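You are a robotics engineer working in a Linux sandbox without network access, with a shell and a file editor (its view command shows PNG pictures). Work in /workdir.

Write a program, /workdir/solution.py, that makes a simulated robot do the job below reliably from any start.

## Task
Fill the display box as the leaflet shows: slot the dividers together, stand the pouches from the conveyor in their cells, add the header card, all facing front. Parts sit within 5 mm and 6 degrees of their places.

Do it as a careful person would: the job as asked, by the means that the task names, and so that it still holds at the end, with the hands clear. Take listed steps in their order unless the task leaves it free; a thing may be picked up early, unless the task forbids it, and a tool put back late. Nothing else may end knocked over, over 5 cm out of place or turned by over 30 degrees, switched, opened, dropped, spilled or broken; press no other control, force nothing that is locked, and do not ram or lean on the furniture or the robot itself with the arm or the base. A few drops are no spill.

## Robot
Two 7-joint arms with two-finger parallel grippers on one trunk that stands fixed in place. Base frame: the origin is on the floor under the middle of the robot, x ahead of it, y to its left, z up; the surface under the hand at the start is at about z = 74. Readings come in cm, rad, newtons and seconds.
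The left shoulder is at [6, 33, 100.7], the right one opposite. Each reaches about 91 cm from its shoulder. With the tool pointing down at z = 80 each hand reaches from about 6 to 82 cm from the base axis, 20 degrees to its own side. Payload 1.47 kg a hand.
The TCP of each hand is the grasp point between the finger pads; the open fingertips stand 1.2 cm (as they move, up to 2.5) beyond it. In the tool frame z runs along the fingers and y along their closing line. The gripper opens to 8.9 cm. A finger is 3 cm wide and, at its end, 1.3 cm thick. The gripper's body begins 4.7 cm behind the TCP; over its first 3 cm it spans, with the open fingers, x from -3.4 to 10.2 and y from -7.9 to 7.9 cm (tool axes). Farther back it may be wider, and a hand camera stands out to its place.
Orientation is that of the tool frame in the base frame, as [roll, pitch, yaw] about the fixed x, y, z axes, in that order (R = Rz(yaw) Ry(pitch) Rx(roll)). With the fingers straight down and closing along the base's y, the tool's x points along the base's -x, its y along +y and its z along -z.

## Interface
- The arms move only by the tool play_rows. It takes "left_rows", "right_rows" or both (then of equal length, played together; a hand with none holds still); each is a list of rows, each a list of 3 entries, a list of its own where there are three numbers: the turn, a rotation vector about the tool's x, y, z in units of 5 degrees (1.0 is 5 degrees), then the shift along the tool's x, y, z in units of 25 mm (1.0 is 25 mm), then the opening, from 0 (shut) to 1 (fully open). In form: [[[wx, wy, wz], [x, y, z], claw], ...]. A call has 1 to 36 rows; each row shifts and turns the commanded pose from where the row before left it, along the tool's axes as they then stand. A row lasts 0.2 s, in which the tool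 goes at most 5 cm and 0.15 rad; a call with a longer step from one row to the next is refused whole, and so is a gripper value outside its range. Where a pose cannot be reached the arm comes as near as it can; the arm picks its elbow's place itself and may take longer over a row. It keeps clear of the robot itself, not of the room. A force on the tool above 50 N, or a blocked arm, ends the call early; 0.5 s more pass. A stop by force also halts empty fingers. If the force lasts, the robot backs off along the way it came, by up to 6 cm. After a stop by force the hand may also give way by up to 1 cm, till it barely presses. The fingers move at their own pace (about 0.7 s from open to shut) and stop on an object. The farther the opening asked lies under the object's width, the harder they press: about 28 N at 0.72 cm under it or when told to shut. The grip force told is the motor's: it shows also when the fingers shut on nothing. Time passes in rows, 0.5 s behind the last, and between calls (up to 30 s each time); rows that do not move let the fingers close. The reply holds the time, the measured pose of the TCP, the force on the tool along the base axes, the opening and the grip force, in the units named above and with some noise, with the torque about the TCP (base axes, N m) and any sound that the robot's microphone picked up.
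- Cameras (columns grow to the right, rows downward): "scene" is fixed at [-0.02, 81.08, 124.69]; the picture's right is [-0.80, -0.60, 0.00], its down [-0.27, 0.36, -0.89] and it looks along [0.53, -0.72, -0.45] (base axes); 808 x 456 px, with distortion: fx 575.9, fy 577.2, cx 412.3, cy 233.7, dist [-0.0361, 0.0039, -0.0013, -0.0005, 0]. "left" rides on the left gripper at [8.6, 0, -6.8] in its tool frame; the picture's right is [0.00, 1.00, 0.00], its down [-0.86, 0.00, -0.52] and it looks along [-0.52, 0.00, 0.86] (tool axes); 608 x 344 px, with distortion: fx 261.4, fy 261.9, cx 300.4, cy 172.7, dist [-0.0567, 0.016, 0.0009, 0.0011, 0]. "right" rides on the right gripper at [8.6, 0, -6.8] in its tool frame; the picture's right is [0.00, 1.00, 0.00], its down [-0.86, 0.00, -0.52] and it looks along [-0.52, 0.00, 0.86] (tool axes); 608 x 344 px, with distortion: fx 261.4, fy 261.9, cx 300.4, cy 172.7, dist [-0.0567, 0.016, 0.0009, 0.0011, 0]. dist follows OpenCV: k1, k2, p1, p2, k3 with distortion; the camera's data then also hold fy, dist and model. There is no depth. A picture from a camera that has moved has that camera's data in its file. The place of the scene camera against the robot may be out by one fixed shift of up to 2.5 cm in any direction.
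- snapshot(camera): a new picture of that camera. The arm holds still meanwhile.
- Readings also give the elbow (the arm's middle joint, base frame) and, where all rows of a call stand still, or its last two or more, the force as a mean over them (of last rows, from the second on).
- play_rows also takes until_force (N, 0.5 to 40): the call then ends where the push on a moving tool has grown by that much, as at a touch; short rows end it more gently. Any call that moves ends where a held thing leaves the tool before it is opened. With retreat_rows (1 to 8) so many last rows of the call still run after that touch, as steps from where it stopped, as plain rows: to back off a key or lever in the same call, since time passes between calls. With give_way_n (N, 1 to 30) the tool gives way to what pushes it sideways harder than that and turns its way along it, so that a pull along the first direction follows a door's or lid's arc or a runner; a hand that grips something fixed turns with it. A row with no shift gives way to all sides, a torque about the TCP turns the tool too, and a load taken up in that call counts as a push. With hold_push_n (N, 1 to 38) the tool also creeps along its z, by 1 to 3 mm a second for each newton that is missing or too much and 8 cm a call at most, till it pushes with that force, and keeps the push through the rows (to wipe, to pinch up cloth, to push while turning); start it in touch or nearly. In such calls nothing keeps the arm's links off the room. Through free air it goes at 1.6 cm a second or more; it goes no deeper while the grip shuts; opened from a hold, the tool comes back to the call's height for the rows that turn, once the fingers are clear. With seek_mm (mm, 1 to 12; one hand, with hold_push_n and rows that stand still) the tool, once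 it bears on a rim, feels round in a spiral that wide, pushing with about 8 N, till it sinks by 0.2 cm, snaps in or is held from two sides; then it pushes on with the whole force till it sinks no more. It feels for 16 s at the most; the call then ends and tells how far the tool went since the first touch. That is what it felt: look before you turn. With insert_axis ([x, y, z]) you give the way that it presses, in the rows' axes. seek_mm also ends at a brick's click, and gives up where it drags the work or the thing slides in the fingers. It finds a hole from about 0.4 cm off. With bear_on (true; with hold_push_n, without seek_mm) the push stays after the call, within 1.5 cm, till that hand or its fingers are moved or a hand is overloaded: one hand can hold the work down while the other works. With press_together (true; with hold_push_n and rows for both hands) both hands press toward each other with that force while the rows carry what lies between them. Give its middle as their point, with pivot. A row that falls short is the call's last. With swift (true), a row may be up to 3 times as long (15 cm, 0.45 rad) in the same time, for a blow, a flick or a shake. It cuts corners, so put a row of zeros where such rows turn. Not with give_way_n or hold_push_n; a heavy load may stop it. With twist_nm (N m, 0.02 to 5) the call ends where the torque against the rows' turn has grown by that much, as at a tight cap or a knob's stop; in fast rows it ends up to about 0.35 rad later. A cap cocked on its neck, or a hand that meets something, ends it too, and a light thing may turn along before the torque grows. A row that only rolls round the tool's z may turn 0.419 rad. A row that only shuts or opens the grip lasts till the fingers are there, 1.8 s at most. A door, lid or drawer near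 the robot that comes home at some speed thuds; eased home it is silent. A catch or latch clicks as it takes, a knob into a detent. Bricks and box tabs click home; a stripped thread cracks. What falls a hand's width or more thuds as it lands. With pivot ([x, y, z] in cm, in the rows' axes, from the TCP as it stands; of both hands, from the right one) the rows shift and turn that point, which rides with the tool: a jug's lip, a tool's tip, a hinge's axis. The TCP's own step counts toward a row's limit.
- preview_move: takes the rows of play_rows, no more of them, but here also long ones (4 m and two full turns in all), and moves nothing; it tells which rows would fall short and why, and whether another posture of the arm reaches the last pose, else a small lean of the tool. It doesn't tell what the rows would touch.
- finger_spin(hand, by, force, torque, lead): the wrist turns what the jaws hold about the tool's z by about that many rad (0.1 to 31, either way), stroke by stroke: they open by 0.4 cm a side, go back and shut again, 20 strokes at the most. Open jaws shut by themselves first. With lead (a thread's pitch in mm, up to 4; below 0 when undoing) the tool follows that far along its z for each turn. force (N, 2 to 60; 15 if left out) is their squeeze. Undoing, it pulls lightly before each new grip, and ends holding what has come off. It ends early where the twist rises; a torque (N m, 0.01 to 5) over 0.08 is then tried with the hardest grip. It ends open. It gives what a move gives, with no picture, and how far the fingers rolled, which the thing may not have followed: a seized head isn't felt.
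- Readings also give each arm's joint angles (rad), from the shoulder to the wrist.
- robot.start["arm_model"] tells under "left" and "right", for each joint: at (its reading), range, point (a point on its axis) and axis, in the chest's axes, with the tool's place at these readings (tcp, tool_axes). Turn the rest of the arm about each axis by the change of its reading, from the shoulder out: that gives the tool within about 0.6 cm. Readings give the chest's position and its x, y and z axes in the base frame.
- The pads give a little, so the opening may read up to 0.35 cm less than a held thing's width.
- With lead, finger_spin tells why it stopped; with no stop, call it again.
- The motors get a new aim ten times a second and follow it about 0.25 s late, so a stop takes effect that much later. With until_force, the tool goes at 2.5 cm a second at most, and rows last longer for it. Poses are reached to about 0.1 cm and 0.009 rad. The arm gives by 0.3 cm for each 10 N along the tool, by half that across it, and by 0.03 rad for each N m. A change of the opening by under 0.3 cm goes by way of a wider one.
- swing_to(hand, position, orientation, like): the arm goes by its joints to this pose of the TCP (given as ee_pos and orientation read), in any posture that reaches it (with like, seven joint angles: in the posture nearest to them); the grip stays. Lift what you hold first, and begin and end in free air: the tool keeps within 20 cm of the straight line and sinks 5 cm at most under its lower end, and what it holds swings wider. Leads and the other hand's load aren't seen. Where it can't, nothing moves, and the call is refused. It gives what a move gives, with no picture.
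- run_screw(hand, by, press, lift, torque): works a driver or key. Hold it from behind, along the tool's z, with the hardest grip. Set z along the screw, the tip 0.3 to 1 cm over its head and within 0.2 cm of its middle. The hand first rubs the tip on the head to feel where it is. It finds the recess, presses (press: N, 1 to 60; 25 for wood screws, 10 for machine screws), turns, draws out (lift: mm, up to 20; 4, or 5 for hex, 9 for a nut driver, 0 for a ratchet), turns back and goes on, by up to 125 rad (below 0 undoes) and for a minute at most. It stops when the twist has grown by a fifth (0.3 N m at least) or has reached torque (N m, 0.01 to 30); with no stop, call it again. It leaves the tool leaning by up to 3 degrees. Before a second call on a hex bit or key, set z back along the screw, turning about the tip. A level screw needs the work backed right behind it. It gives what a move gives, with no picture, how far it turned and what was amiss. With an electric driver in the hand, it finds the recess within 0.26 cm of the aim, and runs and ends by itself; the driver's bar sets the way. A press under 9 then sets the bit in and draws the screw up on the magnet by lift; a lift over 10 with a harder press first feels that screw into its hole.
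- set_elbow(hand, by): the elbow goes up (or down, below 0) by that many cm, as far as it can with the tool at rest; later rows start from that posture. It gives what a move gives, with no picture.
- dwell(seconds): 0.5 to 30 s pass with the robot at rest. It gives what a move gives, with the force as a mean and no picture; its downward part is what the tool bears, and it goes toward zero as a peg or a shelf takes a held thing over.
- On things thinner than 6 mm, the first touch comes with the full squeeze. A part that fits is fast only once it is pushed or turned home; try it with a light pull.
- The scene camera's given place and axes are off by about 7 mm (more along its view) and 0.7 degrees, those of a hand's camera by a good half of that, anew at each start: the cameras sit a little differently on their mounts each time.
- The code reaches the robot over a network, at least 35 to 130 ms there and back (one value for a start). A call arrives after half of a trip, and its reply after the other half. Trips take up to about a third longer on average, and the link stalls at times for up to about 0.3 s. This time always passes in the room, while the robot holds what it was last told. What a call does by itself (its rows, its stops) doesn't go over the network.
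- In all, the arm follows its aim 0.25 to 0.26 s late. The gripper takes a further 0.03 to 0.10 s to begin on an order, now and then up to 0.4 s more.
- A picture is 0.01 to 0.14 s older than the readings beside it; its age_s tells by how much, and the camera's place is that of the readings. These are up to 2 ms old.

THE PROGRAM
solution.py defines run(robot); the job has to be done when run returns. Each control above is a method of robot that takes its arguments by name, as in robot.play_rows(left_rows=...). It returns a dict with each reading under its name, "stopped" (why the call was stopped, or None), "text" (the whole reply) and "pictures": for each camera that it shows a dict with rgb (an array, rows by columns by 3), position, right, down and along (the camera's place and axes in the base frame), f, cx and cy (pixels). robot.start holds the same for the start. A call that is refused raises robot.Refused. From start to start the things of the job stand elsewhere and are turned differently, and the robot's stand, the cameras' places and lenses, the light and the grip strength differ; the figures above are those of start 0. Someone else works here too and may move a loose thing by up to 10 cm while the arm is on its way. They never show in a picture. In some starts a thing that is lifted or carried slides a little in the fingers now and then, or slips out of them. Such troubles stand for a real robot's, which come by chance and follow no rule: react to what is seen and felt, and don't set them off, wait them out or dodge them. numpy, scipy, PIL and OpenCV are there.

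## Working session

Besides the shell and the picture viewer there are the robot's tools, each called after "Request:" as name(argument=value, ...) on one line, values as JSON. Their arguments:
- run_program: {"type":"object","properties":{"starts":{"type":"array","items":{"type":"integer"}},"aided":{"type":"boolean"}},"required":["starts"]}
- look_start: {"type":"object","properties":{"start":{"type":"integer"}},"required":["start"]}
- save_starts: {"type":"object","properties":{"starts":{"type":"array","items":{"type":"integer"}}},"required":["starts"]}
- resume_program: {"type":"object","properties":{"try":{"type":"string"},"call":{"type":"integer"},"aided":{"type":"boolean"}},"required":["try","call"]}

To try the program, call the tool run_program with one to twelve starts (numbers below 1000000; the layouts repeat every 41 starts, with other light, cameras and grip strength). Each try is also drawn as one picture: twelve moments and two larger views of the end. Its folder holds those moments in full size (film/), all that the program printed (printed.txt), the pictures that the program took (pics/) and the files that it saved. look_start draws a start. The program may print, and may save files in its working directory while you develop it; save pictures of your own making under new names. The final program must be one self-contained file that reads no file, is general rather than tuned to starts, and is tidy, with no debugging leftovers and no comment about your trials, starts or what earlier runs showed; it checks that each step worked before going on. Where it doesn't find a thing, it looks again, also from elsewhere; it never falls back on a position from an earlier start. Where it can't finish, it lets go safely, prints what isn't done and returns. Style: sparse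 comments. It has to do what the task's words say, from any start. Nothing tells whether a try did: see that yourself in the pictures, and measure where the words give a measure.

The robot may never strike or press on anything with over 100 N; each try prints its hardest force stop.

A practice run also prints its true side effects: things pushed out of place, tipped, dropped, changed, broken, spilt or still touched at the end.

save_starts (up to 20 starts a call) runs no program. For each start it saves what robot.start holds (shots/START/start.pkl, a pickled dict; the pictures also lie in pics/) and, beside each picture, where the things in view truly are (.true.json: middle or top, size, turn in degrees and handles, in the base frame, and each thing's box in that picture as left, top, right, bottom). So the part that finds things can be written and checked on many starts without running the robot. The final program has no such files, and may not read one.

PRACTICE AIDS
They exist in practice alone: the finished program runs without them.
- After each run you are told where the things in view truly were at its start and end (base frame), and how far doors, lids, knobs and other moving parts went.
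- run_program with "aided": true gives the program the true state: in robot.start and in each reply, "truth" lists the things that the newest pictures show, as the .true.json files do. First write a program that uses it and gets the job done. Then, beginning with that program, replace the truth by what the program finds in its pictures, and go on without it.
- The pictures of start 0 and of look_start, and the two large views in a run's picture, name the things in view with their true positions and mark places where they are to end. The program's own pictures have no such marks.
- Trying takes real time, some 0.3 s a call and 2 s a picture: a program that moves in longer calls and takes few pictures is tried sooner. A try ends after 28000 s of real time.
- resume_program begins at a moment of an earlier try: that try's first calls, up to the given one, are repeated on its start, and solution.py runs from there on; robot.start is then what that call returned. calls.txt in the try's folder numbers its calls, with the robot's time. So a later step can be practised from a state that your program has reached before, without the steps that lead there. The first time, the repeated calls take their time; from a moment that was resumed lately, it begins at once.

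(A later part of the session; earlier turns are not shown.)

View /workdir/dev/v.png

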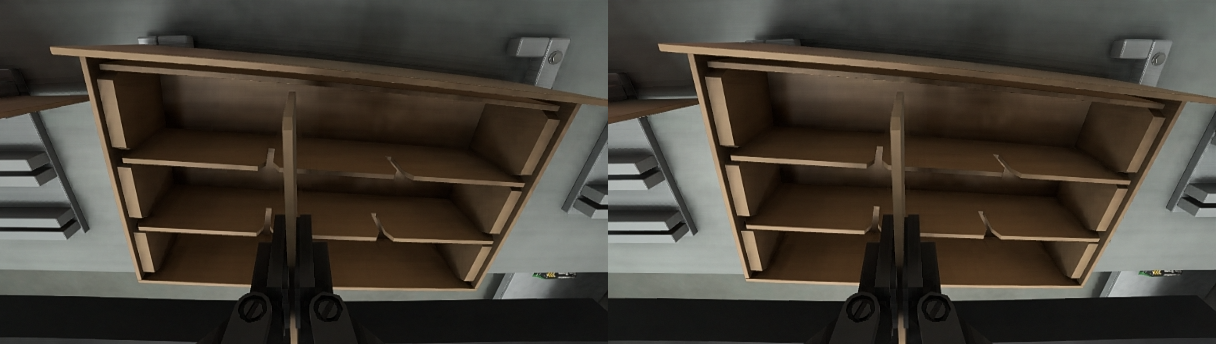

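```bash
cd /workdir; ls; wc -l src/*.py dev/*; cat build.sh; cat src/a_shape.py src/b_things.py
```

```text
build.sh
dev
old
pics
runs
shots
solution.py
src
start0
summ.py
   121 src/a_shape.py
   138 src/b_things.py
   298 src/c_see.py
   138 src/d_arm.py
   208 src/e_plan.py
   279 src/f_job.py
   403 src/g_job.py
   118 dev/aided.py
   125 dev/aided2.py
    28 dev/ba0.py
    37 dev/base.py
    10 dev/boxdrift.py
     3 dev/brief.sh
    30 dev/cam.py
     6 dev/cfg.py
    20 dev/colhist.py
    35 dev/colstat.py
    20 dev/data.py
     9 dev/dbg.py
    27 dev/est.py
    28 dev/fitdims.py
    49 dev/fitpouch.py
    26 dev/fitpouch2.py
    98 dev/hook.py
    32 dev/inject.py
    58 dev/joint.py
    36 dev/lib.py
     3 dev/log.sh
    88 dev/m_motion.py
     2 dev/mk.sh
   112 dev/mock.py
    14 dev/mont.py
    10 dev/moved.py
    15 dev/o1.py
    12 dev/ortho.py
    13 dev/replan.py
    12 dev/show.py
    11 dev/slides.py
    39 dev/stage.py
     7 dev/sub.py
    12 dev/t1.py
    17 dev/t10.py
    19 dev/t11.py
     5 dev/t12.py
     7 dev/t2.py
    15 dev/t3.py
    15 dev/t4.py
    16 dev/t5.py
    24 dev/t6.py
    11 dev/t7.py
    18 dev/t8.py
    16 dev/t9.py
  2974 dev/v.png
  5867 total
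#!/bin/bash
# build.sh [extra files]: joins the sources into solution.py
cd /workdir; python3 - "$@" <<'P'
import glob,sys
s='\n\n'.join(open(f).read() for f in sorted(glob.glob('src/[a-z]_*.py')))
for f in sys.argv[1:]: s+=open(f).read()
open('solution.py','w').write(s); compile(s,'solution.py','exec')
P
"""Fills the display box: dividers, nine pouches, header card. Lengths in cm, angles in degrees."""
import collections
import copy
import functools
import itertools

import cv2
import numpy as np
from scipy.sparse import coo_matrix
from scipy.sparse.csgraph import dijkstra
from scipy.spatial.transform import Rotation as Rot

EYE3 = np.eye(3)
UP = EYE3[2]
DOWN = np.diag([-1.0, 1.0, -1.0])
SIGNS = np.array(list(itertools.product((-1.0, 1.0), repeat=3)))
FLAVOURS = ("teal", "yellow", "red")
TABLE = 74.0
FULL_OPEN = 8.9


def turn(axis, degrees):
    return Rot.from_euler(axis, degrees, degrees=True).as_matrix()


def spun(vector):
    return Rot.from_rotvec(vector, degrees=True).as_matrix()


def wrap(degrees):
    return (degrees + 180.0) % 360.0 - 180.0


def unit(v):
    return v / np.linalg.norm(v, axis=-1, keepdims=True)


def angle_between(Ra, Rb):
    return float(np.degrees(Rot.from_matrix(Ra.T @ Rb).magnitude()))


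def lattice(ticks):
    return np.stack(np.meshgrid(*ticks, indexing="ij"), -1)


class Blocks:
    """A set of oriented boxes."""

    def __init__(self, centre, half, axes):
        self.centre, self.half, self.axes = centre, half, axes

    @staticmethod
    def spanning(*spans):
        """From (x0, x1, y0, y1, z0, z1) tuples."""
        s = np.array(spans, float).reshape(-1, 3, 2)
        return Blocks(s.mean(2), np.abs(s[..., 1] - s[..., 0]) / 2, np.tile(EYE3, (len(s), 1, 1)))

    @staticmethod
    def joined(sets):
        sets = list(sets) + [Blocks.spanning()]
        return Blocks(*(np.concatenate([getattr(s, k) for s in sets]) for k in ("centre", "half", "axes")))

    def placed(self, p, R):
        """At one pose, or copied to each of a stack of poses."""
        p, R = np.reshape(p, (-1, 1, 3)), np.reshape(R, (-1, 1, 3, 3))
        centre = p + (R @ self.centre[..., None])[..., 0]
        axes = np.broadcast_to(R @ self.axes, centre.shape + (3,))
        return Blocks(centre.reshape(-1, 3), np.tile(self.half, (len(centre), 1)), axes.reshape(-1, 3, 3))

    def corners(self):
        return self.centre[:, None] + (SIGNS * self.half[:, None]) @ self.axes.transpose(0, 2, 1)

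    def reach(self):
        return (np.abs(self.axes) @ self.half[..., None])[..., 0]

    def separators(self, other, i, j):
        """For these pairs of boxes, the lines that may part them and their joint half length along each."""
        A, B = self.axes[i].transpose(0, 2, 1), other.axes[j].transpose(0, 2, 1)
        crossed = np.cross(A[:, :, None], B[:, None]).reshape(-1, 9, 3)
        lines = np.concatenate([A, B, crossed / (np.linalg.norm(crossed, axis=2, keepdims=True) + 1e-9)], 1)
        spans = np.abs(lines @ self.axes[i]) @ self.half[i][..., None] + np.abs(lines @ other.axes[j]) @ other.half[j][..., None]
        return lines, np.where(np.abs(lines).sum(2) > 0.9, spans[..., 0], np.inf)

    def gaps(self, other, far=2.0):
        """For each box, a lower bound of its distance to the other set."""
        i, j = np.nonzero((np.abs(self.centre[:, None] - other.centre) - self.reach()[:, None] - other.reach()).max(2) < far)
        lines, spans = self.separators(other, i, j)
        gap = np.abs(lines @ (self.centre[i] - other.centre[j])[..., None])[..., 0] - spans
        out = np.full(len(self.centre), far)
        np.minimum.at(out, i, gap.max(1, initial=-np.inf))
        return out

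    def room(self, p, R, other):
        """The least gap with this set at each of a stack of poses."""
        return self.placed(p, R).gaps(other).reshape(-1, len(self.centre)).min(1)

    def gap_field(self, other, ticks, far=2.0):
        """The least gap with this set shifted to each point of a grid."""
        i, j = np.indices((len(self.centre), len(other.centre))).reshape(2, -1)
        middles, reaches = other.centre[j] - self.centre[i], self.reach()[i] + other.reach()[j] + far
        bounds = np.array([np.searchsorted(ticks[k], [middles[:, k] - reaches[:, k], middles[:, k] + reaches[:, k]]) for k in range(3)])
        near = (bounds[:, 0] < bounds[:, 1]).all(0)
        points = lattice(ticks)
        out = np.full(points.shape[:3], far)
        for lines, spans, middle, ends in zip(*self.separators(other, i[near], j[near]), middles[near], bounds.transpose(2, 0, 1)[near]):
            window = tuple(slice(*end) for end in ends)
            gap = (np.abs(lines @ (points[window] - middle).reshape(-1, 3).T) - spans[:, None]).max(0)
            out[window] = np.minimum(out[window], gap.reshape(out[window].shape))
        return out

    def hit(self, origin, rays, swell=0.15):
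        """How far along each ray the first box begins; inf where all are missed."""
        o = np.einsum("...ki,kij->...kj", origin[..., None, :] - self.centre, self.axes)
        d = (rays @ np.hstack([*self.axes, np.zeros((3, 0))])).reshape(rays.shape[:-1] + self.half.shape) + 1e-9
        middle, depth = -o / d, (self.half + swell) / np.abs(d)
        near, far = (middle - depth).max(-1), (middle + depth).min(-1)
        return np.where((near <= far) & (far > 0), np.maximum(near, 0), np.inf).min(-1, initial=np.inf)


def cuboid(*span):
    return Blocks.spanning(span).corners()[0]
# Parts have their thickness along x (the front looks along -x), their width along y and their top along z.
# The box's frame stands on the table under the middle of its cells.
COLOURS = ("card",) + FLAVOURS
FLOOR, RIM, BACK_TOP, BACK_FACE = 0.35, 5.95, 7.3, 7.7
BELT_TOP, BELT_MIDDLE, RACK_FLOOR, RACK_TOP, TABLE_EDGE = 6.0, 18.0, 0.8, 2.7, -13.2
ROW_PITCH, COLUMN_PITCH = 4.7, 7.9
# How far a pose may be off along and about a thing's own axes.
STANDING = np.array([1.0, 1.0, 0.004, 0.02, 0.02, 12.0])
RACKED = np.array([0.6, 0.6, 0.004, 0.02, 3.0, 2.0])
ANYHOW = np.array([0.6, 0.6, 0.6, 6.0, 6.0, 6.0])


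class Thing:
    """A rigid thing: blocks bound it, patches are convex areas of one colour, marks sample its skin."""

    def __init__(self, kind, blocks, colours=(), patches=(), marks=None, hull=None):
        self.kind, self.blocks, self.colours, self.patches = kind, blocks, colours, patches
        self.name = kind if kind != "pouch" else colours[0] + " pouch"
        self.hull = blocks.corners().reshape(-1, 3) if hull is None else hull
        self.half = np.abs(self.hull).max(0)
        self.radius = np.linalg.norm(self.half) + 0.5
        if marks is not None:
            self.point, self.normal, self.area = marks[:, :3], marks[:, 3:6], marks[:, 6]
            self.colour, self.chance = marks[:, 7].astype(int), marks[:, 8]
        self.p, self.R = None, EYE3
        self.play = STANDING if kind == "pouch" else RACKED
        self.home, self.place, self.done, self.fallen, self.doubt = None, None, False, False, None

    def world(self, points):
        return points @ self.R.T + self.p

    def local(self, points):
        return (points - self.p) @ self.R

    def solid(self):
        return self.blocks.placed(self.p, self.R)


def flat_marks(span, normal, colour, step, chance=0.95):
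    ends = np.reshape(span, (3, 2)).astype(float)
    size = ends[:, 1] - ends[:, 0]
    counts = np.maximum(np.round(size / step), 1).astype(int)
    points = ends[:, 0] + (np.array(list(np.ndindex(*counts))) + 0.5) / counts * size
    area = np.prod(size[size > 0]) / len(points)
    return np.array([[*p, *normal, area, COLOURS.index(colour), chance] for p in points])


def make_box():
    blocks = Blocks.spanning(
        (-7.2, -6.9, -12.8, 12.8, 0, RIM), (BACK_FACE, 8, -12.8, 12.8, 0, BACK_TOP), (6.9, 7.2, -12.8, 12.8, 0, 5.2),
        (-7.2, 8, -12.8, -11.7, 0, RIM), (-7.2, 8, 11.7, 12.8, 0, RIM), (-7.2, 8, -12.8, 12.8, 0, FLOOR))
    patches = [("card", cuboid(-7.2, 8, -12.8, 12.8, 0, RIM), None),
               ("card", cuboid(BACK_FACE, 8, -12.8, 12.8, 0, BACK_TOP), None)]
    marks = [flat_marks((-7.2, 8, -12.8, 12.8, RIM, RIM), UP, "card", 2.2)]
    marks += [flat_marks((-7.2, 8, y, y, 0, RIM), (0, np.sign(y), 0), "card", 3) for y in (-12.8, 12.8)]
    marks += [flat_marks((-7.2, -7.2, y - 4.2, y + 4.2, 0, RIM), (-1, 0, 0), c, 3, 0.4)
              for y, c in zip((8.5, 0, -8.5), FLAVOURS)]
    return Thing("box", blocks, ("card",), patches, np.vstack(marks))


def make_divider(kind):
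    half = 12.35 if kind == "long divider" else 6.75
    span = (-0.15, 0.15, -half, half, -2.75, 2.75)
    marks = [flat_marks((x, x) + span[2:], (np.sign(x), 0, 0), "card", half / 9) for x in span[:2]]
    marks += [flat_marks(span[:4] + (z, z), (0, 0, np.sign(z)), "card", 2, 0.7) for z in span[4:]]
    return Thing(kind, Blocks.spanning(span), ("card",), [("card", cuboid(*span), None)], np.vstack(marks))


def make_header():
    span, front = (-0.15, 0.15, -12.3, 12.3, -9, 9), np.array([-1.0, 0, 0])
    bands = [(c, (-0.15, -0.15, y - 4.1, y + 4.1, -3.4, 5.28)) for y, c in zip((8.2, 0, -8.2), FLAVOURS)]
    patches = [(c, cuboid(*s), front) for c, s in bands] + [("card", cuboid(*span), -front)]
    marks = [flat_marks(s, front, c, 1.6, 0.9) for c, s in bands]
    marks.append(flat_marks((0.15, 0.15) + span[2:], -front, "card", 2.5))
    return Thing("header card", Blocks.spanning(span), COLOURS, patches, np.vstack(marks))


def pouch_skin(side, across, z):
    """A point of the front (side -1) or back (1); across runs from -1 to 1."""
    bulge = np.interp(z, [-5.5, -3.5, -1.5, 0.5, 2.5, 4.25], [1.73, 1.65, 1.5, 1.12, 0.45, 0.03])
    return np.array([side * bulge * (1 - across ** 2) ** 0.72, across * min(3.28 + 0.054 * z, 3.5), z])


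def make_pouch(flavour):
    body = np.array([pouch_skin(s, a, z) for s in (-1, 1) for a in np.sin(np.linspace(-1, 1, 13) * np.pi / 2)
                     for z in (-5.5, -3.5, -1.5, 0.5, 2.5, 4.25)])
    marks = []
    for side, a, z in itertools.product((-1, 1), np.linspace(-6 / 7, 6 / 7, 7), np.linspace(-4.95, 4.95, 10)):
        p = pouch_skin(side, a, z)
        n = side * np.cross(pouch_skin(side, a + 0.14, z) - pouch_skin(side, a - 0.14, z),
                            pouch_skin(side, a, z + 0.55) - pouch_skin(side, a, z - 0.55))
        if side < 0:
            blank = np.hypot(p[1] / 1.7, (z + 0.5) / 1.45) < 1
            chance = 0.65 if abs(p[1]) < 2.3 and (1.2 < z < 3.6 or -4.2 < z < -2.2) else 0.92
        else:
            blank, chance = abs(p[1]) < 2.45 and -4 < z < 3.4, 0.92
        marks.append([*p, *unit(n), np.linalg.norm(n), COLOURS.index(flavour), 0.04 if blank or z > 4.25 else chance])
    marks += [[*pouch_skin(s, a, -5.5) * [0.5, 1, 1], 0, 0, -1, 2.3, COLOURS.index(flavour), 0.6]
              for s in (-1, 1) for a in (-0.55, 0, 0.55)]
    blocks = Blocks.spanning((-1.7, 1.7, -2, 2, -5.5, 0), (-1.1, 1.1, -3.3, 3.3, -5.5, 2.5), (-0.45, 0.45, -3.5, 3.5, 2.5, 5.5))
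    hull = np.vstack([body, cuboid(0, 0, -3.5, 3.5, 5.5, 5.5)])
    return Thing("pouch", blocks, (flavour,), [(flavour, body, None)], np.array(marks), hull)


def make_part(kind, flavour=FLAVOURS[0]):
    return make_pouch(flavour) if kind == "pouch" else make_header() if kind == "header card" else make_divider(kind)


def make_fixtures():
    """What is bolted down round the box, in the box's frame."""
    stops = [(x - 2.15, x + 2.15, y - 2.2, y + 2.2, 0, 1.2) for x in (-6.35, 7.2) for y in (-12.15, 12.15)]
    racks = [(-7.3, 7.3, 24, 37, 0, RACK_FLOOR), (-5, 5, -33, -21, 0, RACK_FLOOR)]
    racks += [(x - 1.25, x + 1.25, y - 6.1, y + 6.1, 0, RACK_TOP) for x, y in ((-5.5, 30.5), (0, 30.5), (5.5, 30.5), (-3, -27), (3, -27))]
    bench = Blocks.spanning((TABLE_EDGE, 90, -150, 150, -8, 0), (12.3, 23.7, -66, 51, 0, BELT_TOP), *racks, *stops)
    sheet = Blocks.spanning((-1.5, 3, -23, 23, -17, 17)).placed([40.4, -5, 22.3], turn("y", 35))
    stand = Blocks.spanning((28.5, 50, -28, 18, 0, 10))
    panel = Blocks.spanning((-7.2, -7.1, -12.8, 12.8, 0, RIM - 0.3))
    return [Thing("bench", bench), Thing("leaflet", Blocks.joined([sheet, stand]), COLOURS), Thing("front panel", panel, FLAVOURS)]


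def finger_tip(opening):
    """How far the fingertips stand beyond the TCP."""
    return 2.5 - 1.3 * (opening / FULL_OPEN) ** 2.5


def finger_blocks(opening):
    y, tip = opening / 2, finger_tip(opening)
    return Blocks.spanning(*[span for s in (-1, 1) for span in ((-1.5, 1.5, s * y, s * (y + 1.3), tip - 4.2, tip),
                                                                (-1.9, 1.9, s * y, s * (y + 2.8), -4.7, tip - 3.8))])


def wrist_blocks(opening):
    wide = max(5.1, opening / 2 + 3.45)
    return Blocks.spanning((-3.4, 3.4, -wide, wide, -8, -4.7), (-5.6, 5.6, -5.1, 5.1, -30, -8), (3.4, 10.6, -2.6, 2.6, -11, -4.9))


def hand_blocks(opening):
    return Blocks.joined([finger_blocks(opening), wrist_blocks(opening)])
```

```bash
cd /workdir; cat src/g_job.py
```

```text
Plan = collections.namedtuple("Plan", "cost arm grasp coming going goal put")


class Job(Workplace):
    def assign(self):
        """Gives each part its place in the box's frame, and the order of the leaflet."""
        def across(thing):
            return self.box.local(thing.p)

        longs, shorts = (sorted(self.cards[k:k + 2], key=lambda t: across(t)[0]) for k in (0, 2))
        for k, sign in enumerate((1, -1)):
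            longs[k].place = np.array([sign * ROW_PITCH / 2, 0, FLOOR + 2.75]), EYE3
            shorts[k].place = np.array([0, sign * COLUMN_PITCH / 2, FLOOR + 2.75]), turn("z", 90)
        rows = [[], [], []]
        for column, flavour in enumerate(FLAVOURS):
            same = sorted((t for t in self.pouches if flavour in t.colours), key=lambda t: -across(t)[1])
            for row, pouch in enumerate(same):
                pouch.place = np.array([(1 - row) * ROW_PITCH, (1 - column) * COLUMN_PITCH, FLOOR + 5.5]), EYE3
                rows[row].append(pouch)
        for thing in self.cards + self.pouches:
            thing.home = thing.p, thing.R
        header = self.cards[4]
        header.place = np.array([BACK_FACE - 0.25, 0, FLOOR + 9]), EYE3
        return longs + shorts + [t for row in rows for t in sorted(row, key=lambda t: abs(across(t)[1]))] + [header]

    def goals(self, thing):
        """The part's place in the base frame; a divider may go either way round."""
        p, R = self.box.world(thing.place[0]), self.box.R @ thing.place[1]
        return [(p, R), (p, R @ turn("z", 180))] if "divider" in thing.kind else [(p, R)]

    def in_place(self, thing, within):
        return any(np.linalg.norm(thing.p - p) < within and angle_between(thing.R, R) < 11 * within for p, R in self.goals(thing))

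    def endings(self, thing, arm):
        """The grasps with which this arm can put the part in its place: (grasps, costs, openings, goal) for each way round."""
        grasps, rise = top_pinches(thing.kind), self.entry(thing)[0][0][2] + 2
        for goal in self.goals(thing):
            going = grasps.opening(*goal, self.surroundings(thing))
            cost = grasps.cost + arm.effort(grasps.poses(arm, *goal), rise)
            able = (going > 0) & np.isfinite(cost)
            if able.any():
                yield grasps[able], cost[able], np.minimum(going[able], 2.2), goal

    def beginnings(self, thing, arm, grasps, whim):
        """For each grasp, the cost of taking the part with it, and the opening to come with."""
        cost = arm.effort(grasps.poses(arm, thing.p, thing.R)) + 0.5 * (arm is not self.arm)
        coming, able = np.zeros(len(cost)), np.isfinite(cost)
        coming[able] = grasps[able].opening(thing.p, thing.R, self.surroundings(thing, self.arms))
        return np.where(coming > 0, cost + whim * self.rng.random(len(cost)), np.inf), coming

    def direct_plan(self, thing, whim):
        """The easiest way to take the part and put it in its place with one hand. whim varies the choice."""
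        plans = []
        for arm in (arm for arm in self.arms if not arm.load):
            for grasps, ending, going, goal in self.endings(thing, arm):
                cost, coming = self.beginnings(thing, arm, grasps, whim)
                cost += ending + 0.003 * np.abs(grasps.poses(arm, *goal) - grasps.poses(arm, thing.p, thing.R))[:, 3:].sum(1)
                k = cost.argmin()
                plans += [Plan(cost[k], arm, grasps[k], coming[k], going[k], goal, self.insert)] * bool(np.isfinite(cost[k]))
        return min(plans, key=lambda plan: plan.cost, default=None)

    def meeting_effort(self, arm, poses):
        """As the arm's effort, for a tool that has to come from its own side."""
        return arm.effort(poses) + 8 * np.maximum(0.4 + arm.side * attitude(poses)[..., 1, 2], 0)

    def drop_hazard(self, p):
        """Grows where a part that fell from there would miss the table, or land behind the belt."""
        x = self.box.local(p)[..., 0]
        return 0.5 * np.maximum(np.maximum(-5.5 - x, x - BELT_MIDDLE - 2), 0)

    def offers(self, thing, arm):
        """Free poses, low and not over the box, in which the arm could hold a part out to the other one; and their costs."""
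        n = 5000
        p = self.rng.uniform([-8, -40, 10], [22, 40, 30], (n, 3))
        poses = arm.poses(self.box.world(p), attitude(self.rng.uniform([0, -65, -65], [360, 65, 65], (n, 3))))
        cost = self.meeting_effort(arm, poses) + 0.12 * p[:, 2] + 2 * ((p[:, 0] < 13) & (np.abs(p[:, 1]) < 18))
        best = np.argsort(cost)[:900]
        best = best[clearance(hand_blocks(FULL_OPEN), poses[best], self.surroundings(thing)) > 1.9]
        return poses[best], cost[best]

    def first_grasps(self, thing, arm, whim):
        """The best ways to pick up a fallen part, as (cost, grasp, opening)."""
        if arm.load:
            pose = -arm.hold[1].T @ arm.hold[0], arm.hold[1].T
            return [(0, Grasps([(pose, pose, 0)], arm.held_width, ())[0], arm.release)]
        ways = []
        for grasps in rescue_grasps(thing.kind):
            cost, coming = self.beginnings(thing, arm, grasps, whim)
            cost += grasps.cost
            ways += [(cost[k], grasps[k], coming[k]) for k in np.argsort(cost)[:16] if np.isfinite(cost[k])]
        return ways

    def relay_plan(self, thing, whim):
        """A way to pick the part up with one hand and hold it out so that the other can put it in its place."""
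        plans, fixed = [], self.surroundings(thing)
        for arm in self.arms:
            taker, (poses, offering) = self.partner(arm), self.offers(thing, arm)
            endings = list(self.endings(thing, taker))
            for cost, grasp, opening in self.first_grasps(thing, arm, whim):
                R = attitude(poses) @ grasp.held_R.T
                p = poses[:, :3] - R @ grasp.held_p
                cost = cost + offering + 0.03 * np.linalg.norm(p - thing.p, axis=1) + self.drop_hazard(p)
                free = thing.blocks.room(p, R, fixed) > 1.9
                p, R, cost = p[free], R[free], cost[free]
                giver = hand_blocks(opening).placed(grasp.held_p, grasp.held_R)
                for seconds, ending, _, _ in endings:
                    apart = seconds.opening(np.zeros(3), EYE3, giver, 0.6) > 0
                    for k in [k for k in np.argsort(ending) if apart[k]][:18:3]:
                        total = cost + ending[k] + self.meeting_effort(taker, seconds[k].poses(taker, p, R))
                        best = np.argsort(total)[:25]
                        best = best[total[best] < min((plan.cost for plan in plans), default=np.inf)]
                        plans += [Plan(total[i], arm, grasp, opening, opening, (p[i], R[i]), self.offer)
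                                  for i in best[seconds[k].opening(p[best], R[best], fixed, 1.5) > 0]]
        return min(plans, key=lambda plan: plan.cost, default=None)

    def slide_goals(self, thing):
        """Level shifts along which a lying part meets nothing, each with the pose in which it then rests."""
        n, fixed = 160, self.surroundings(thing)
        shifts = turn("z", self.rng.uniform(0, 360, n))[:, :, 0] * self.rng.uniform(1.5, 18, (n, 1))
        track = thing.p + 0.45 * UP + shifts[:, None] * np.linspace(0, 1, 20)[:, None]
        room = thing.blocks.room(track, thing.R, fixed).reshape(n, -1)
        free = room.min(1) > np.clip(room[0, 0] - 0.05, -0.3, 0.15)
        fall = fixed.hit(track[:, -1], -UP, 0)
        free &= (fall < 5) & (self.box.local(track[:, -1])[:, 0] > TABLE_EDGE + 2.5)
        flat = Rot.align_vectors([np.sign(thing.R[2, 0]) * UP], [thing.R[:, 0]])[0].as_matrix() @ thing.R
        for shift, end, drop in list(zip(shifts[free], track[free, -1], fall[free]))[:30]:
            rest = end + (thing.half[0] - drop) * UP
            lies_flat = thing.kind != "pouch" and thing.blocks.room(rest + 0.2 * UP, flat, fixed)[0] > 0.1
            yield shift, (rest, flat) if lies_flat else (thing.p + shift, thing.R)

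    def slide(self, thing):
        """Presses on a lying part with shut fingers and draws it to where it can be gripped."""
        if abs(thing.R[2, 0]) < 0.6:
            return False
        here, fixed, options = (thing.p, thing.R), self.surroundings(thing), []
        R = attitude(lattice([range(0, 360, 30), (0, -15, 15, -30, 30), (0, -15, 15)]).reshape(-1, 3))
        top = thing.p + (10 - thing.solid().hit(thing.p + 10 * UP, -UP, 0)) * UP
        for shift, (thing.p, thing.R) in list(self.slide_goals(thing)):
            costs = [way[0] for arm in self.arms for way in self.first_grasps(thing, arm, 0)]
            cost = min(costs) - np.log(len(costs)) + 0.1 * np.linalg.norm(shift) if costs else 20 + self.rng.random()
            for arm in self.arms:
                track = np.array([arm.poses(top + share * shift - finger_tip(0) * R[:, :, 2], R) for share in np.linspace(0, 1, 7)])
                room = clearance(hand_blocks(0), raised(track, 1), fixed).reshape(track.shape[:2]).min(0)
                effort = np.where(room > 0.3, arm.effort(track).max(0) + 6 * (1 + R[:, 2, 2]), np.inf)
                options.append((cost + effort.min(), arm, track[0, effort.argmin()], shift))
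        thing.p, thing.R = here
        for cost, arm, touch, shift in sorted(options, key=lambda option: option[0])[:3]:
            self.use(arm)
            arm.opening = 0
            if np.isfinite(cost) and self.travel(arm, raised(touch, 4)):
                arm.move(raised(touch, -1.5), step=0.25, until_force=3)
                arm.move(arm.aim + np.r_[shift, 0, 0, 0], step=0.5, hold_push_n=5)
                arm.move(raised(arm.aim, 4.5), step=1.5)
                thing.p = thing.p + shift
                return True
        return False

    def take(self, thing, pictures, plan):
        """Comes up to the part, looks once more and grips it. A hand that held it out lets go."""
        arm, grasp = plan.arm, plan.grasp
        self.use(arm)
        arm.opening = plan.coming
        planned = grasp.poses(arm, thing.p, thing.R)
        if not self.travel(arm, backed(planned, 4)):
            return False
        close = self.snap(arm, thing)
        if not self.has_stayed(thing, close):
            return False
        if thing.kind != "pouch":
            refine(thing, pictures + [close], self.others(thing), 0.5 * (thing.play if self.is_upright(thing) else ANYHOW))
        pose = grasp.poses(arm, thing.p, thing.R)
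        if np.abs(pose - planned)[:3].max() > 1.2 or not arm.move(backed(pose, 3), pose, step=0.6, until_force=5):
            arm.move(backed(arm.aim, 3))
            return False
        arm.settle(pose, 0.12)
        if grasp.plunge:
            arm.move(backed(arm.aim, -grasp.plunge), step=0.1, until_force=4)
        width = arm.grip(0)
        if not max(0.1, grasp.width - 1.2) < width < grasp.width + 0.9 + angle_between(grasp.R, grasp.held_R) / 25:
            arm.release = plan.coming
            self.let_go(arm)
            return False
        p, R = arm.frame()
        miss = ((thing.p - p) @ R + grasp.p @ grasp.R) * [1, 0, 1]
        giver, self.grips = self.holder(), self.grips + 1
        arm.load, arm.hold = thing, (miss - grasp.held_p @ grasp.held_R, grasp.held_R.T)
        arm.held_width, arm.release = min(width, grasp.width + 0.3), plan.going
        if giver:
            self.let_go(giver)
            self.park(giver)
        return True

    def follow_load(self, arm):
        p, R = arm.frame()
        arm.load.p, arm.load.R = p + R @ arm.hold[0], R @ arm.hold[1]

    def holding_at(self, arm, p, R):
        """The tool's pose that has its load at this pose."""
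        tool = R @ arm.hold[1].T
        return arm.poses(p - tool @ arm.hold[0], tool)

    def carry(self, arm, goal):
        """Lifts the load clear and takes it to the goal, low over what is beneath; a load that starts aslant, by feel."""
        def toll(p):
            x, _, z = np.moveaxis(self.box.local(p - tool_above), -1, 0)
            return 1 + 0.25 * np.maximum(z - BELT_TOP * (x > 15), 0) + self.drop_hazard(p - tool_above)

        thing = arm.load
        load, obstacles = thing.blocks.placed(*arm.hold), self.obstacles(arm, thing)
        for retry in (False, True):
            self.follow_load(arm)
            tool_above = arm.frame()[0] - [*thing.p[:2], thing.world(thing.hull)[:, 2].min()]
            guard = {"until_force": 10} if retry or thing.R[2, 2] < 0.99 else {}
            heights = np.arange(1.5, 20, 0.5)
            lifts = np.array([raised(arm.aim, h) for h in heights])
            room = np.minimum(clearance(load, lifts, obstacles), MARGIN)
            lifted = lifts[np.argmax(np.minimum(room, 4 * room) - 0.08 * heights - 3 * np.maximum(arm.strain(lifts), 0))]
            corners = Router(arm, lifted, goal, Blocks.joined([hand_blocks(arm.held_width), load]), obstacles, toll).corners()
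            if arm.move(lifted, step=1) and corners is not None and arm.move(*corners, step=2.5, **guard):
                return True
            if arm.has_lost():
                break
        return False

    def lower(self, arm, seat, steps, force):
        """Down to the seat by way of these offsets, steering as it goes. Gives the height at which it was stopped."""
        for offset in steps:
            step = 0.15 if offset[2] < 0.5 else 0.5
            if not arm.move(seat + np.r_[self.box.R @ offset, 0, 0, 0], step=step, until_force=force):
                break
        return arm.measured()[2] - seat[2]

    def entry(self, thing):
        """The way into the place, as offsets in the box's frame, and the force that ends it."""
        if thing.kind == "pouch":
            return [(0, 0, z) for z in (7, 5.8, 3.5, 1.3, -0.6)], 3
        if thing.kind == "header card":
            return [(-0.5, 0, 8.6), (-0.5, 0, 7.2), (-0.4, 0, 6.3), (0.25, 0, 6.1), (0.22, 0, 4), (0.05, 0, 1.5), (0, 0, -0.5)], 8
        return [(0, 0, z) for z in (7, 6.2, 5.4, 4.6, 3.8, 1.2, -0.5)], 10

    def insert(self, arm, goal):
        """Takes the load to its place and lowers it in; where it catches on the way in, tries a little to the side."""
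        thing, (steps, force) = arm.load, self.entry(arm.load)
        way = min(range(len(self.goals(thing))), key=lambda k: angle_between(self.goals(thing)[k][1], goal[1]))
        if not self.carry(arm, self.holding_at(arm, goal[0] + self.box.R @ steps[0], goal[1])):
            return False
        for attempt, nudge in enumerate([(0, 0), (0, 0), (0, 0.15), (0, -0.15), (0.15, 0), (-0.15, 0), (0, 0.3), (0, -0.3)]):
            if attempt < 2:
                self.follow_load(arm)
                self.fit_box([self.snap(arm)], [0.04, 0.04, 0.002, 0.002, 0.002, 0.1], reaches=(3, 2.5))
            p, R = self.goals(thing)[way]
            seat = self.holding_at(arm, p + R @ [*nudge, 0], R)
            hover = seat + np.r_[self.box.R @ steps[0], 0, 0, 0]
            arm.settle(hover)
            height = self.lower(arm, seat, steps[1:], force)
            if arm.has_lost() or height < 1.5:
                return not arm.has_lost()
            arm.move(np.r_[arm.aim[:2], hover[2], arm.aim[3:]], hover, step=1)
        return False

    def press_home(self, arm, thing):
        """Presses on a divider's top edge with shut fingers; true if the edge is as low as it should be."""
        touch = np.r_[self.goals(thing)[0][0] + (thing.half[2] + finger_tip(0)) * UP, arm.aim[3], 0, 0]
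        arm.opening = 0
        arm.move(np.r_[touch[:2], arm.aim[2], touch[3:]])
        height = self.lower(arm, touch, [(0, 0, 1.6), (0, 0, 0.6), (0, 0, -0.8)], 8)
        arm.move(raised(touch, max(height, 0) + 3), step=1.5)
        return abs(height) < 0.3

    def offer(self, arm, goal):
        return self.carry(arm, self.holding_at(arm, *goal))

    def put_aside(self, arm):
        """Lowers the load till it touches, where it came from, else on a free spot, at worst where it is; and lets go."""
        thing, n = arm.load, 300
        fixed, hand = self.surroundings(thing), hand_blocks(arm.release)
        x, level = (np.full(n, BELT_MIDDLE), BELT_TOP) if thing.kind == "pouch" else (self.rng.uniform(-4, 5, n), 0)
        p = self.box.world(np.c_[x, self.rng.uniform(-52, 52 - 2 * level, n), np.full(n, level + thing.half[2])])
        spots = [(thing.home, 0.3)] + [(spot, 1.9) for spot in zip(p, turn("z", self.rng.uniform(-90, 90, n)))]
        for (p, R), margin in spots:
            pose = self.holding_at(arm, p, R)
            if (np.isfinite(arm.effort(pose)) and clearance(hand, pose, fixed)[0] > 0.2
                    and thing.blocks.room(p + 2.5 * UP, R, fixed)[0] > margin):
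                if self.carry(arm, raised(pose, 3)):
                    arm.settle(raised(pose, 3))
                break
        if not arm.has_lost():
            self.follow_load(arm)
            arm.move(raised(arm.aim, TABLE - 1 - thing.world(thing.hull)[:, 2].min()), step=0.25, until_force=3)
        self.follow_load(arm)
        if np.linalg.norm(thing.p - p) < 0.6:
            thing.p, thing.R = p, R
        self.let_go(arm)

    def bring(self, thing, plan):
        """Takes the gripped part to the plan's goal, or else puts it aside. Tells whether it should be at the goal."""
        arm, origin = plan.arm, (thing.p, thing.R)
        arrived = plan.put(arm, plan.goal)
        self.follow_load(arm)
        if arrived and plan.put == self.offer:
            return True
        if not arrived and not arm.has_lost():
            self.put_aside(arm)
            return False
        self.let_go(arm)
        for spot in (plan.goal, origin):
            if plan.put == self.insert and np.linalg.norm((spot[0] - thing.p)[:2]) < 1.5:
                thing.p, thing.R = spot
                return spot is plan.goal
        thing.fallen = True
        return False

    def check_hold(self, arm):
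        """Learns from pictures how the part sits in the hand that holds it out. Gives the pictures."""
        thing, pictures = arm.load, []
        self.follow_load(arm)
        for _ in range(2):
            pictures += self.look(thing, pictures)
        arm.play([arm.aim])
        if arm.has_lost():
            self.let_go(arm)
            return self.hunt(thing, pictures)
        squeezed = thing.kind == "pouch" and arm.held_width > 3.8
        for fits in (lambda: self.confirm(thing, pictures, ANYHOW / 2), lambda: self.pin_down(thing, pictures, thing.R)):
            if not squeezed and fits():
                p, R = arm.frame()
                arm.hold = (thing.p - p) @ R, R.T @ thing.R
                break
            self.follow_load(arm)
        return pictures

    def fit(self, thing):
        """Gets one part into its place, whatever it takes on the way."""
        misses = 0
        for attempt in range(18):
            pictures = self.check_hold(self.holder()) if self.holder() else self.locate(thing)
            if self.in_place(thing, min(0.28 + 0.03 * attempt, 0.4)):
                return
            while self.strayed and not self.holder():
                self.locate(self.strayed[0])
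            plan = self.direct_plan(thing, misses) or self.relay_plan(thing, misses)
            if self.holder() and (plan is None or misses % 3 == 2):
                self.put_aside(self.holder())
                misses += 1
            elif plan is None:
                if not self.slide(thing):
                    raise Stuck(f"a {thing.name} can't be reached")
            elif not plan.arm.load and not self.take(thing, pictures, plan):
                misses += 1
            elif self.bring(thing, plan) and plan.put == self.insert and "divider" in thing.kind:
                if self.press_home(plan.arm, thing):
                    return
                thing.fallen = True
        raise Stuck(f"a {thing.name} won't go into its place")

    def recheck_pouches(self, pouches):
        """Looks over the filled box, and refits the pouches that no longer sit right."""
        for _ in range(3):
            pictures = []
            for pouch in pouches[::2]:
                pictures += self.look(pouch, pictures[-1:], (22, 28))
            for pouch in pouches:
                before = pouch.p, pouch.R
                pouch.done = self.is_upright(pouch) and self.confirm(pouch, pictures, STANDING / 2) and self.in_place(pouch, 0.4)
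                if not pouch.done:
                    pouch.p, pouch.R = before
            grips = self.grips
            for pouch in pouches:
                if not pouch.done:
                    self.fit(pouch)
                    pouch.done = True
            if self.grips == grips:
                return

    def work(self):
        self.survey()
        order = self.assign()
        for thing in order:
            if thing.kind == "header card":
                self.recheck_pouches([t for t in order if t.kind == "pouch"])
            grips = self.grips
            self.fit(thing)
            thing.done = True
        if self.grips > grips + 1:
            self.recheck_pouches([t for t in order if t.kind == "pouch"])

    def withdraw(self):
        """Puts down what is still held and takes both hands clear."""
        if self.holder():
            self.put_aside(self.holder())
        for arm in sorted(self.arms, key=lambda arm: arm is not self.arm):
            self.park(arm)


def run(robot):
    job = Job(robot)
    for step in (job.work, job.withdraw):
        try:
            step()
        except (Stuck, robot.Refused) as trouble:
            print("Stopped:", trouble)
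    missing = [thing.name for thing in job.cards + job.pouches if not thing.done]
    print("Not in place: " + ", ".join(missing) if missing else "The display box is filled.")
```

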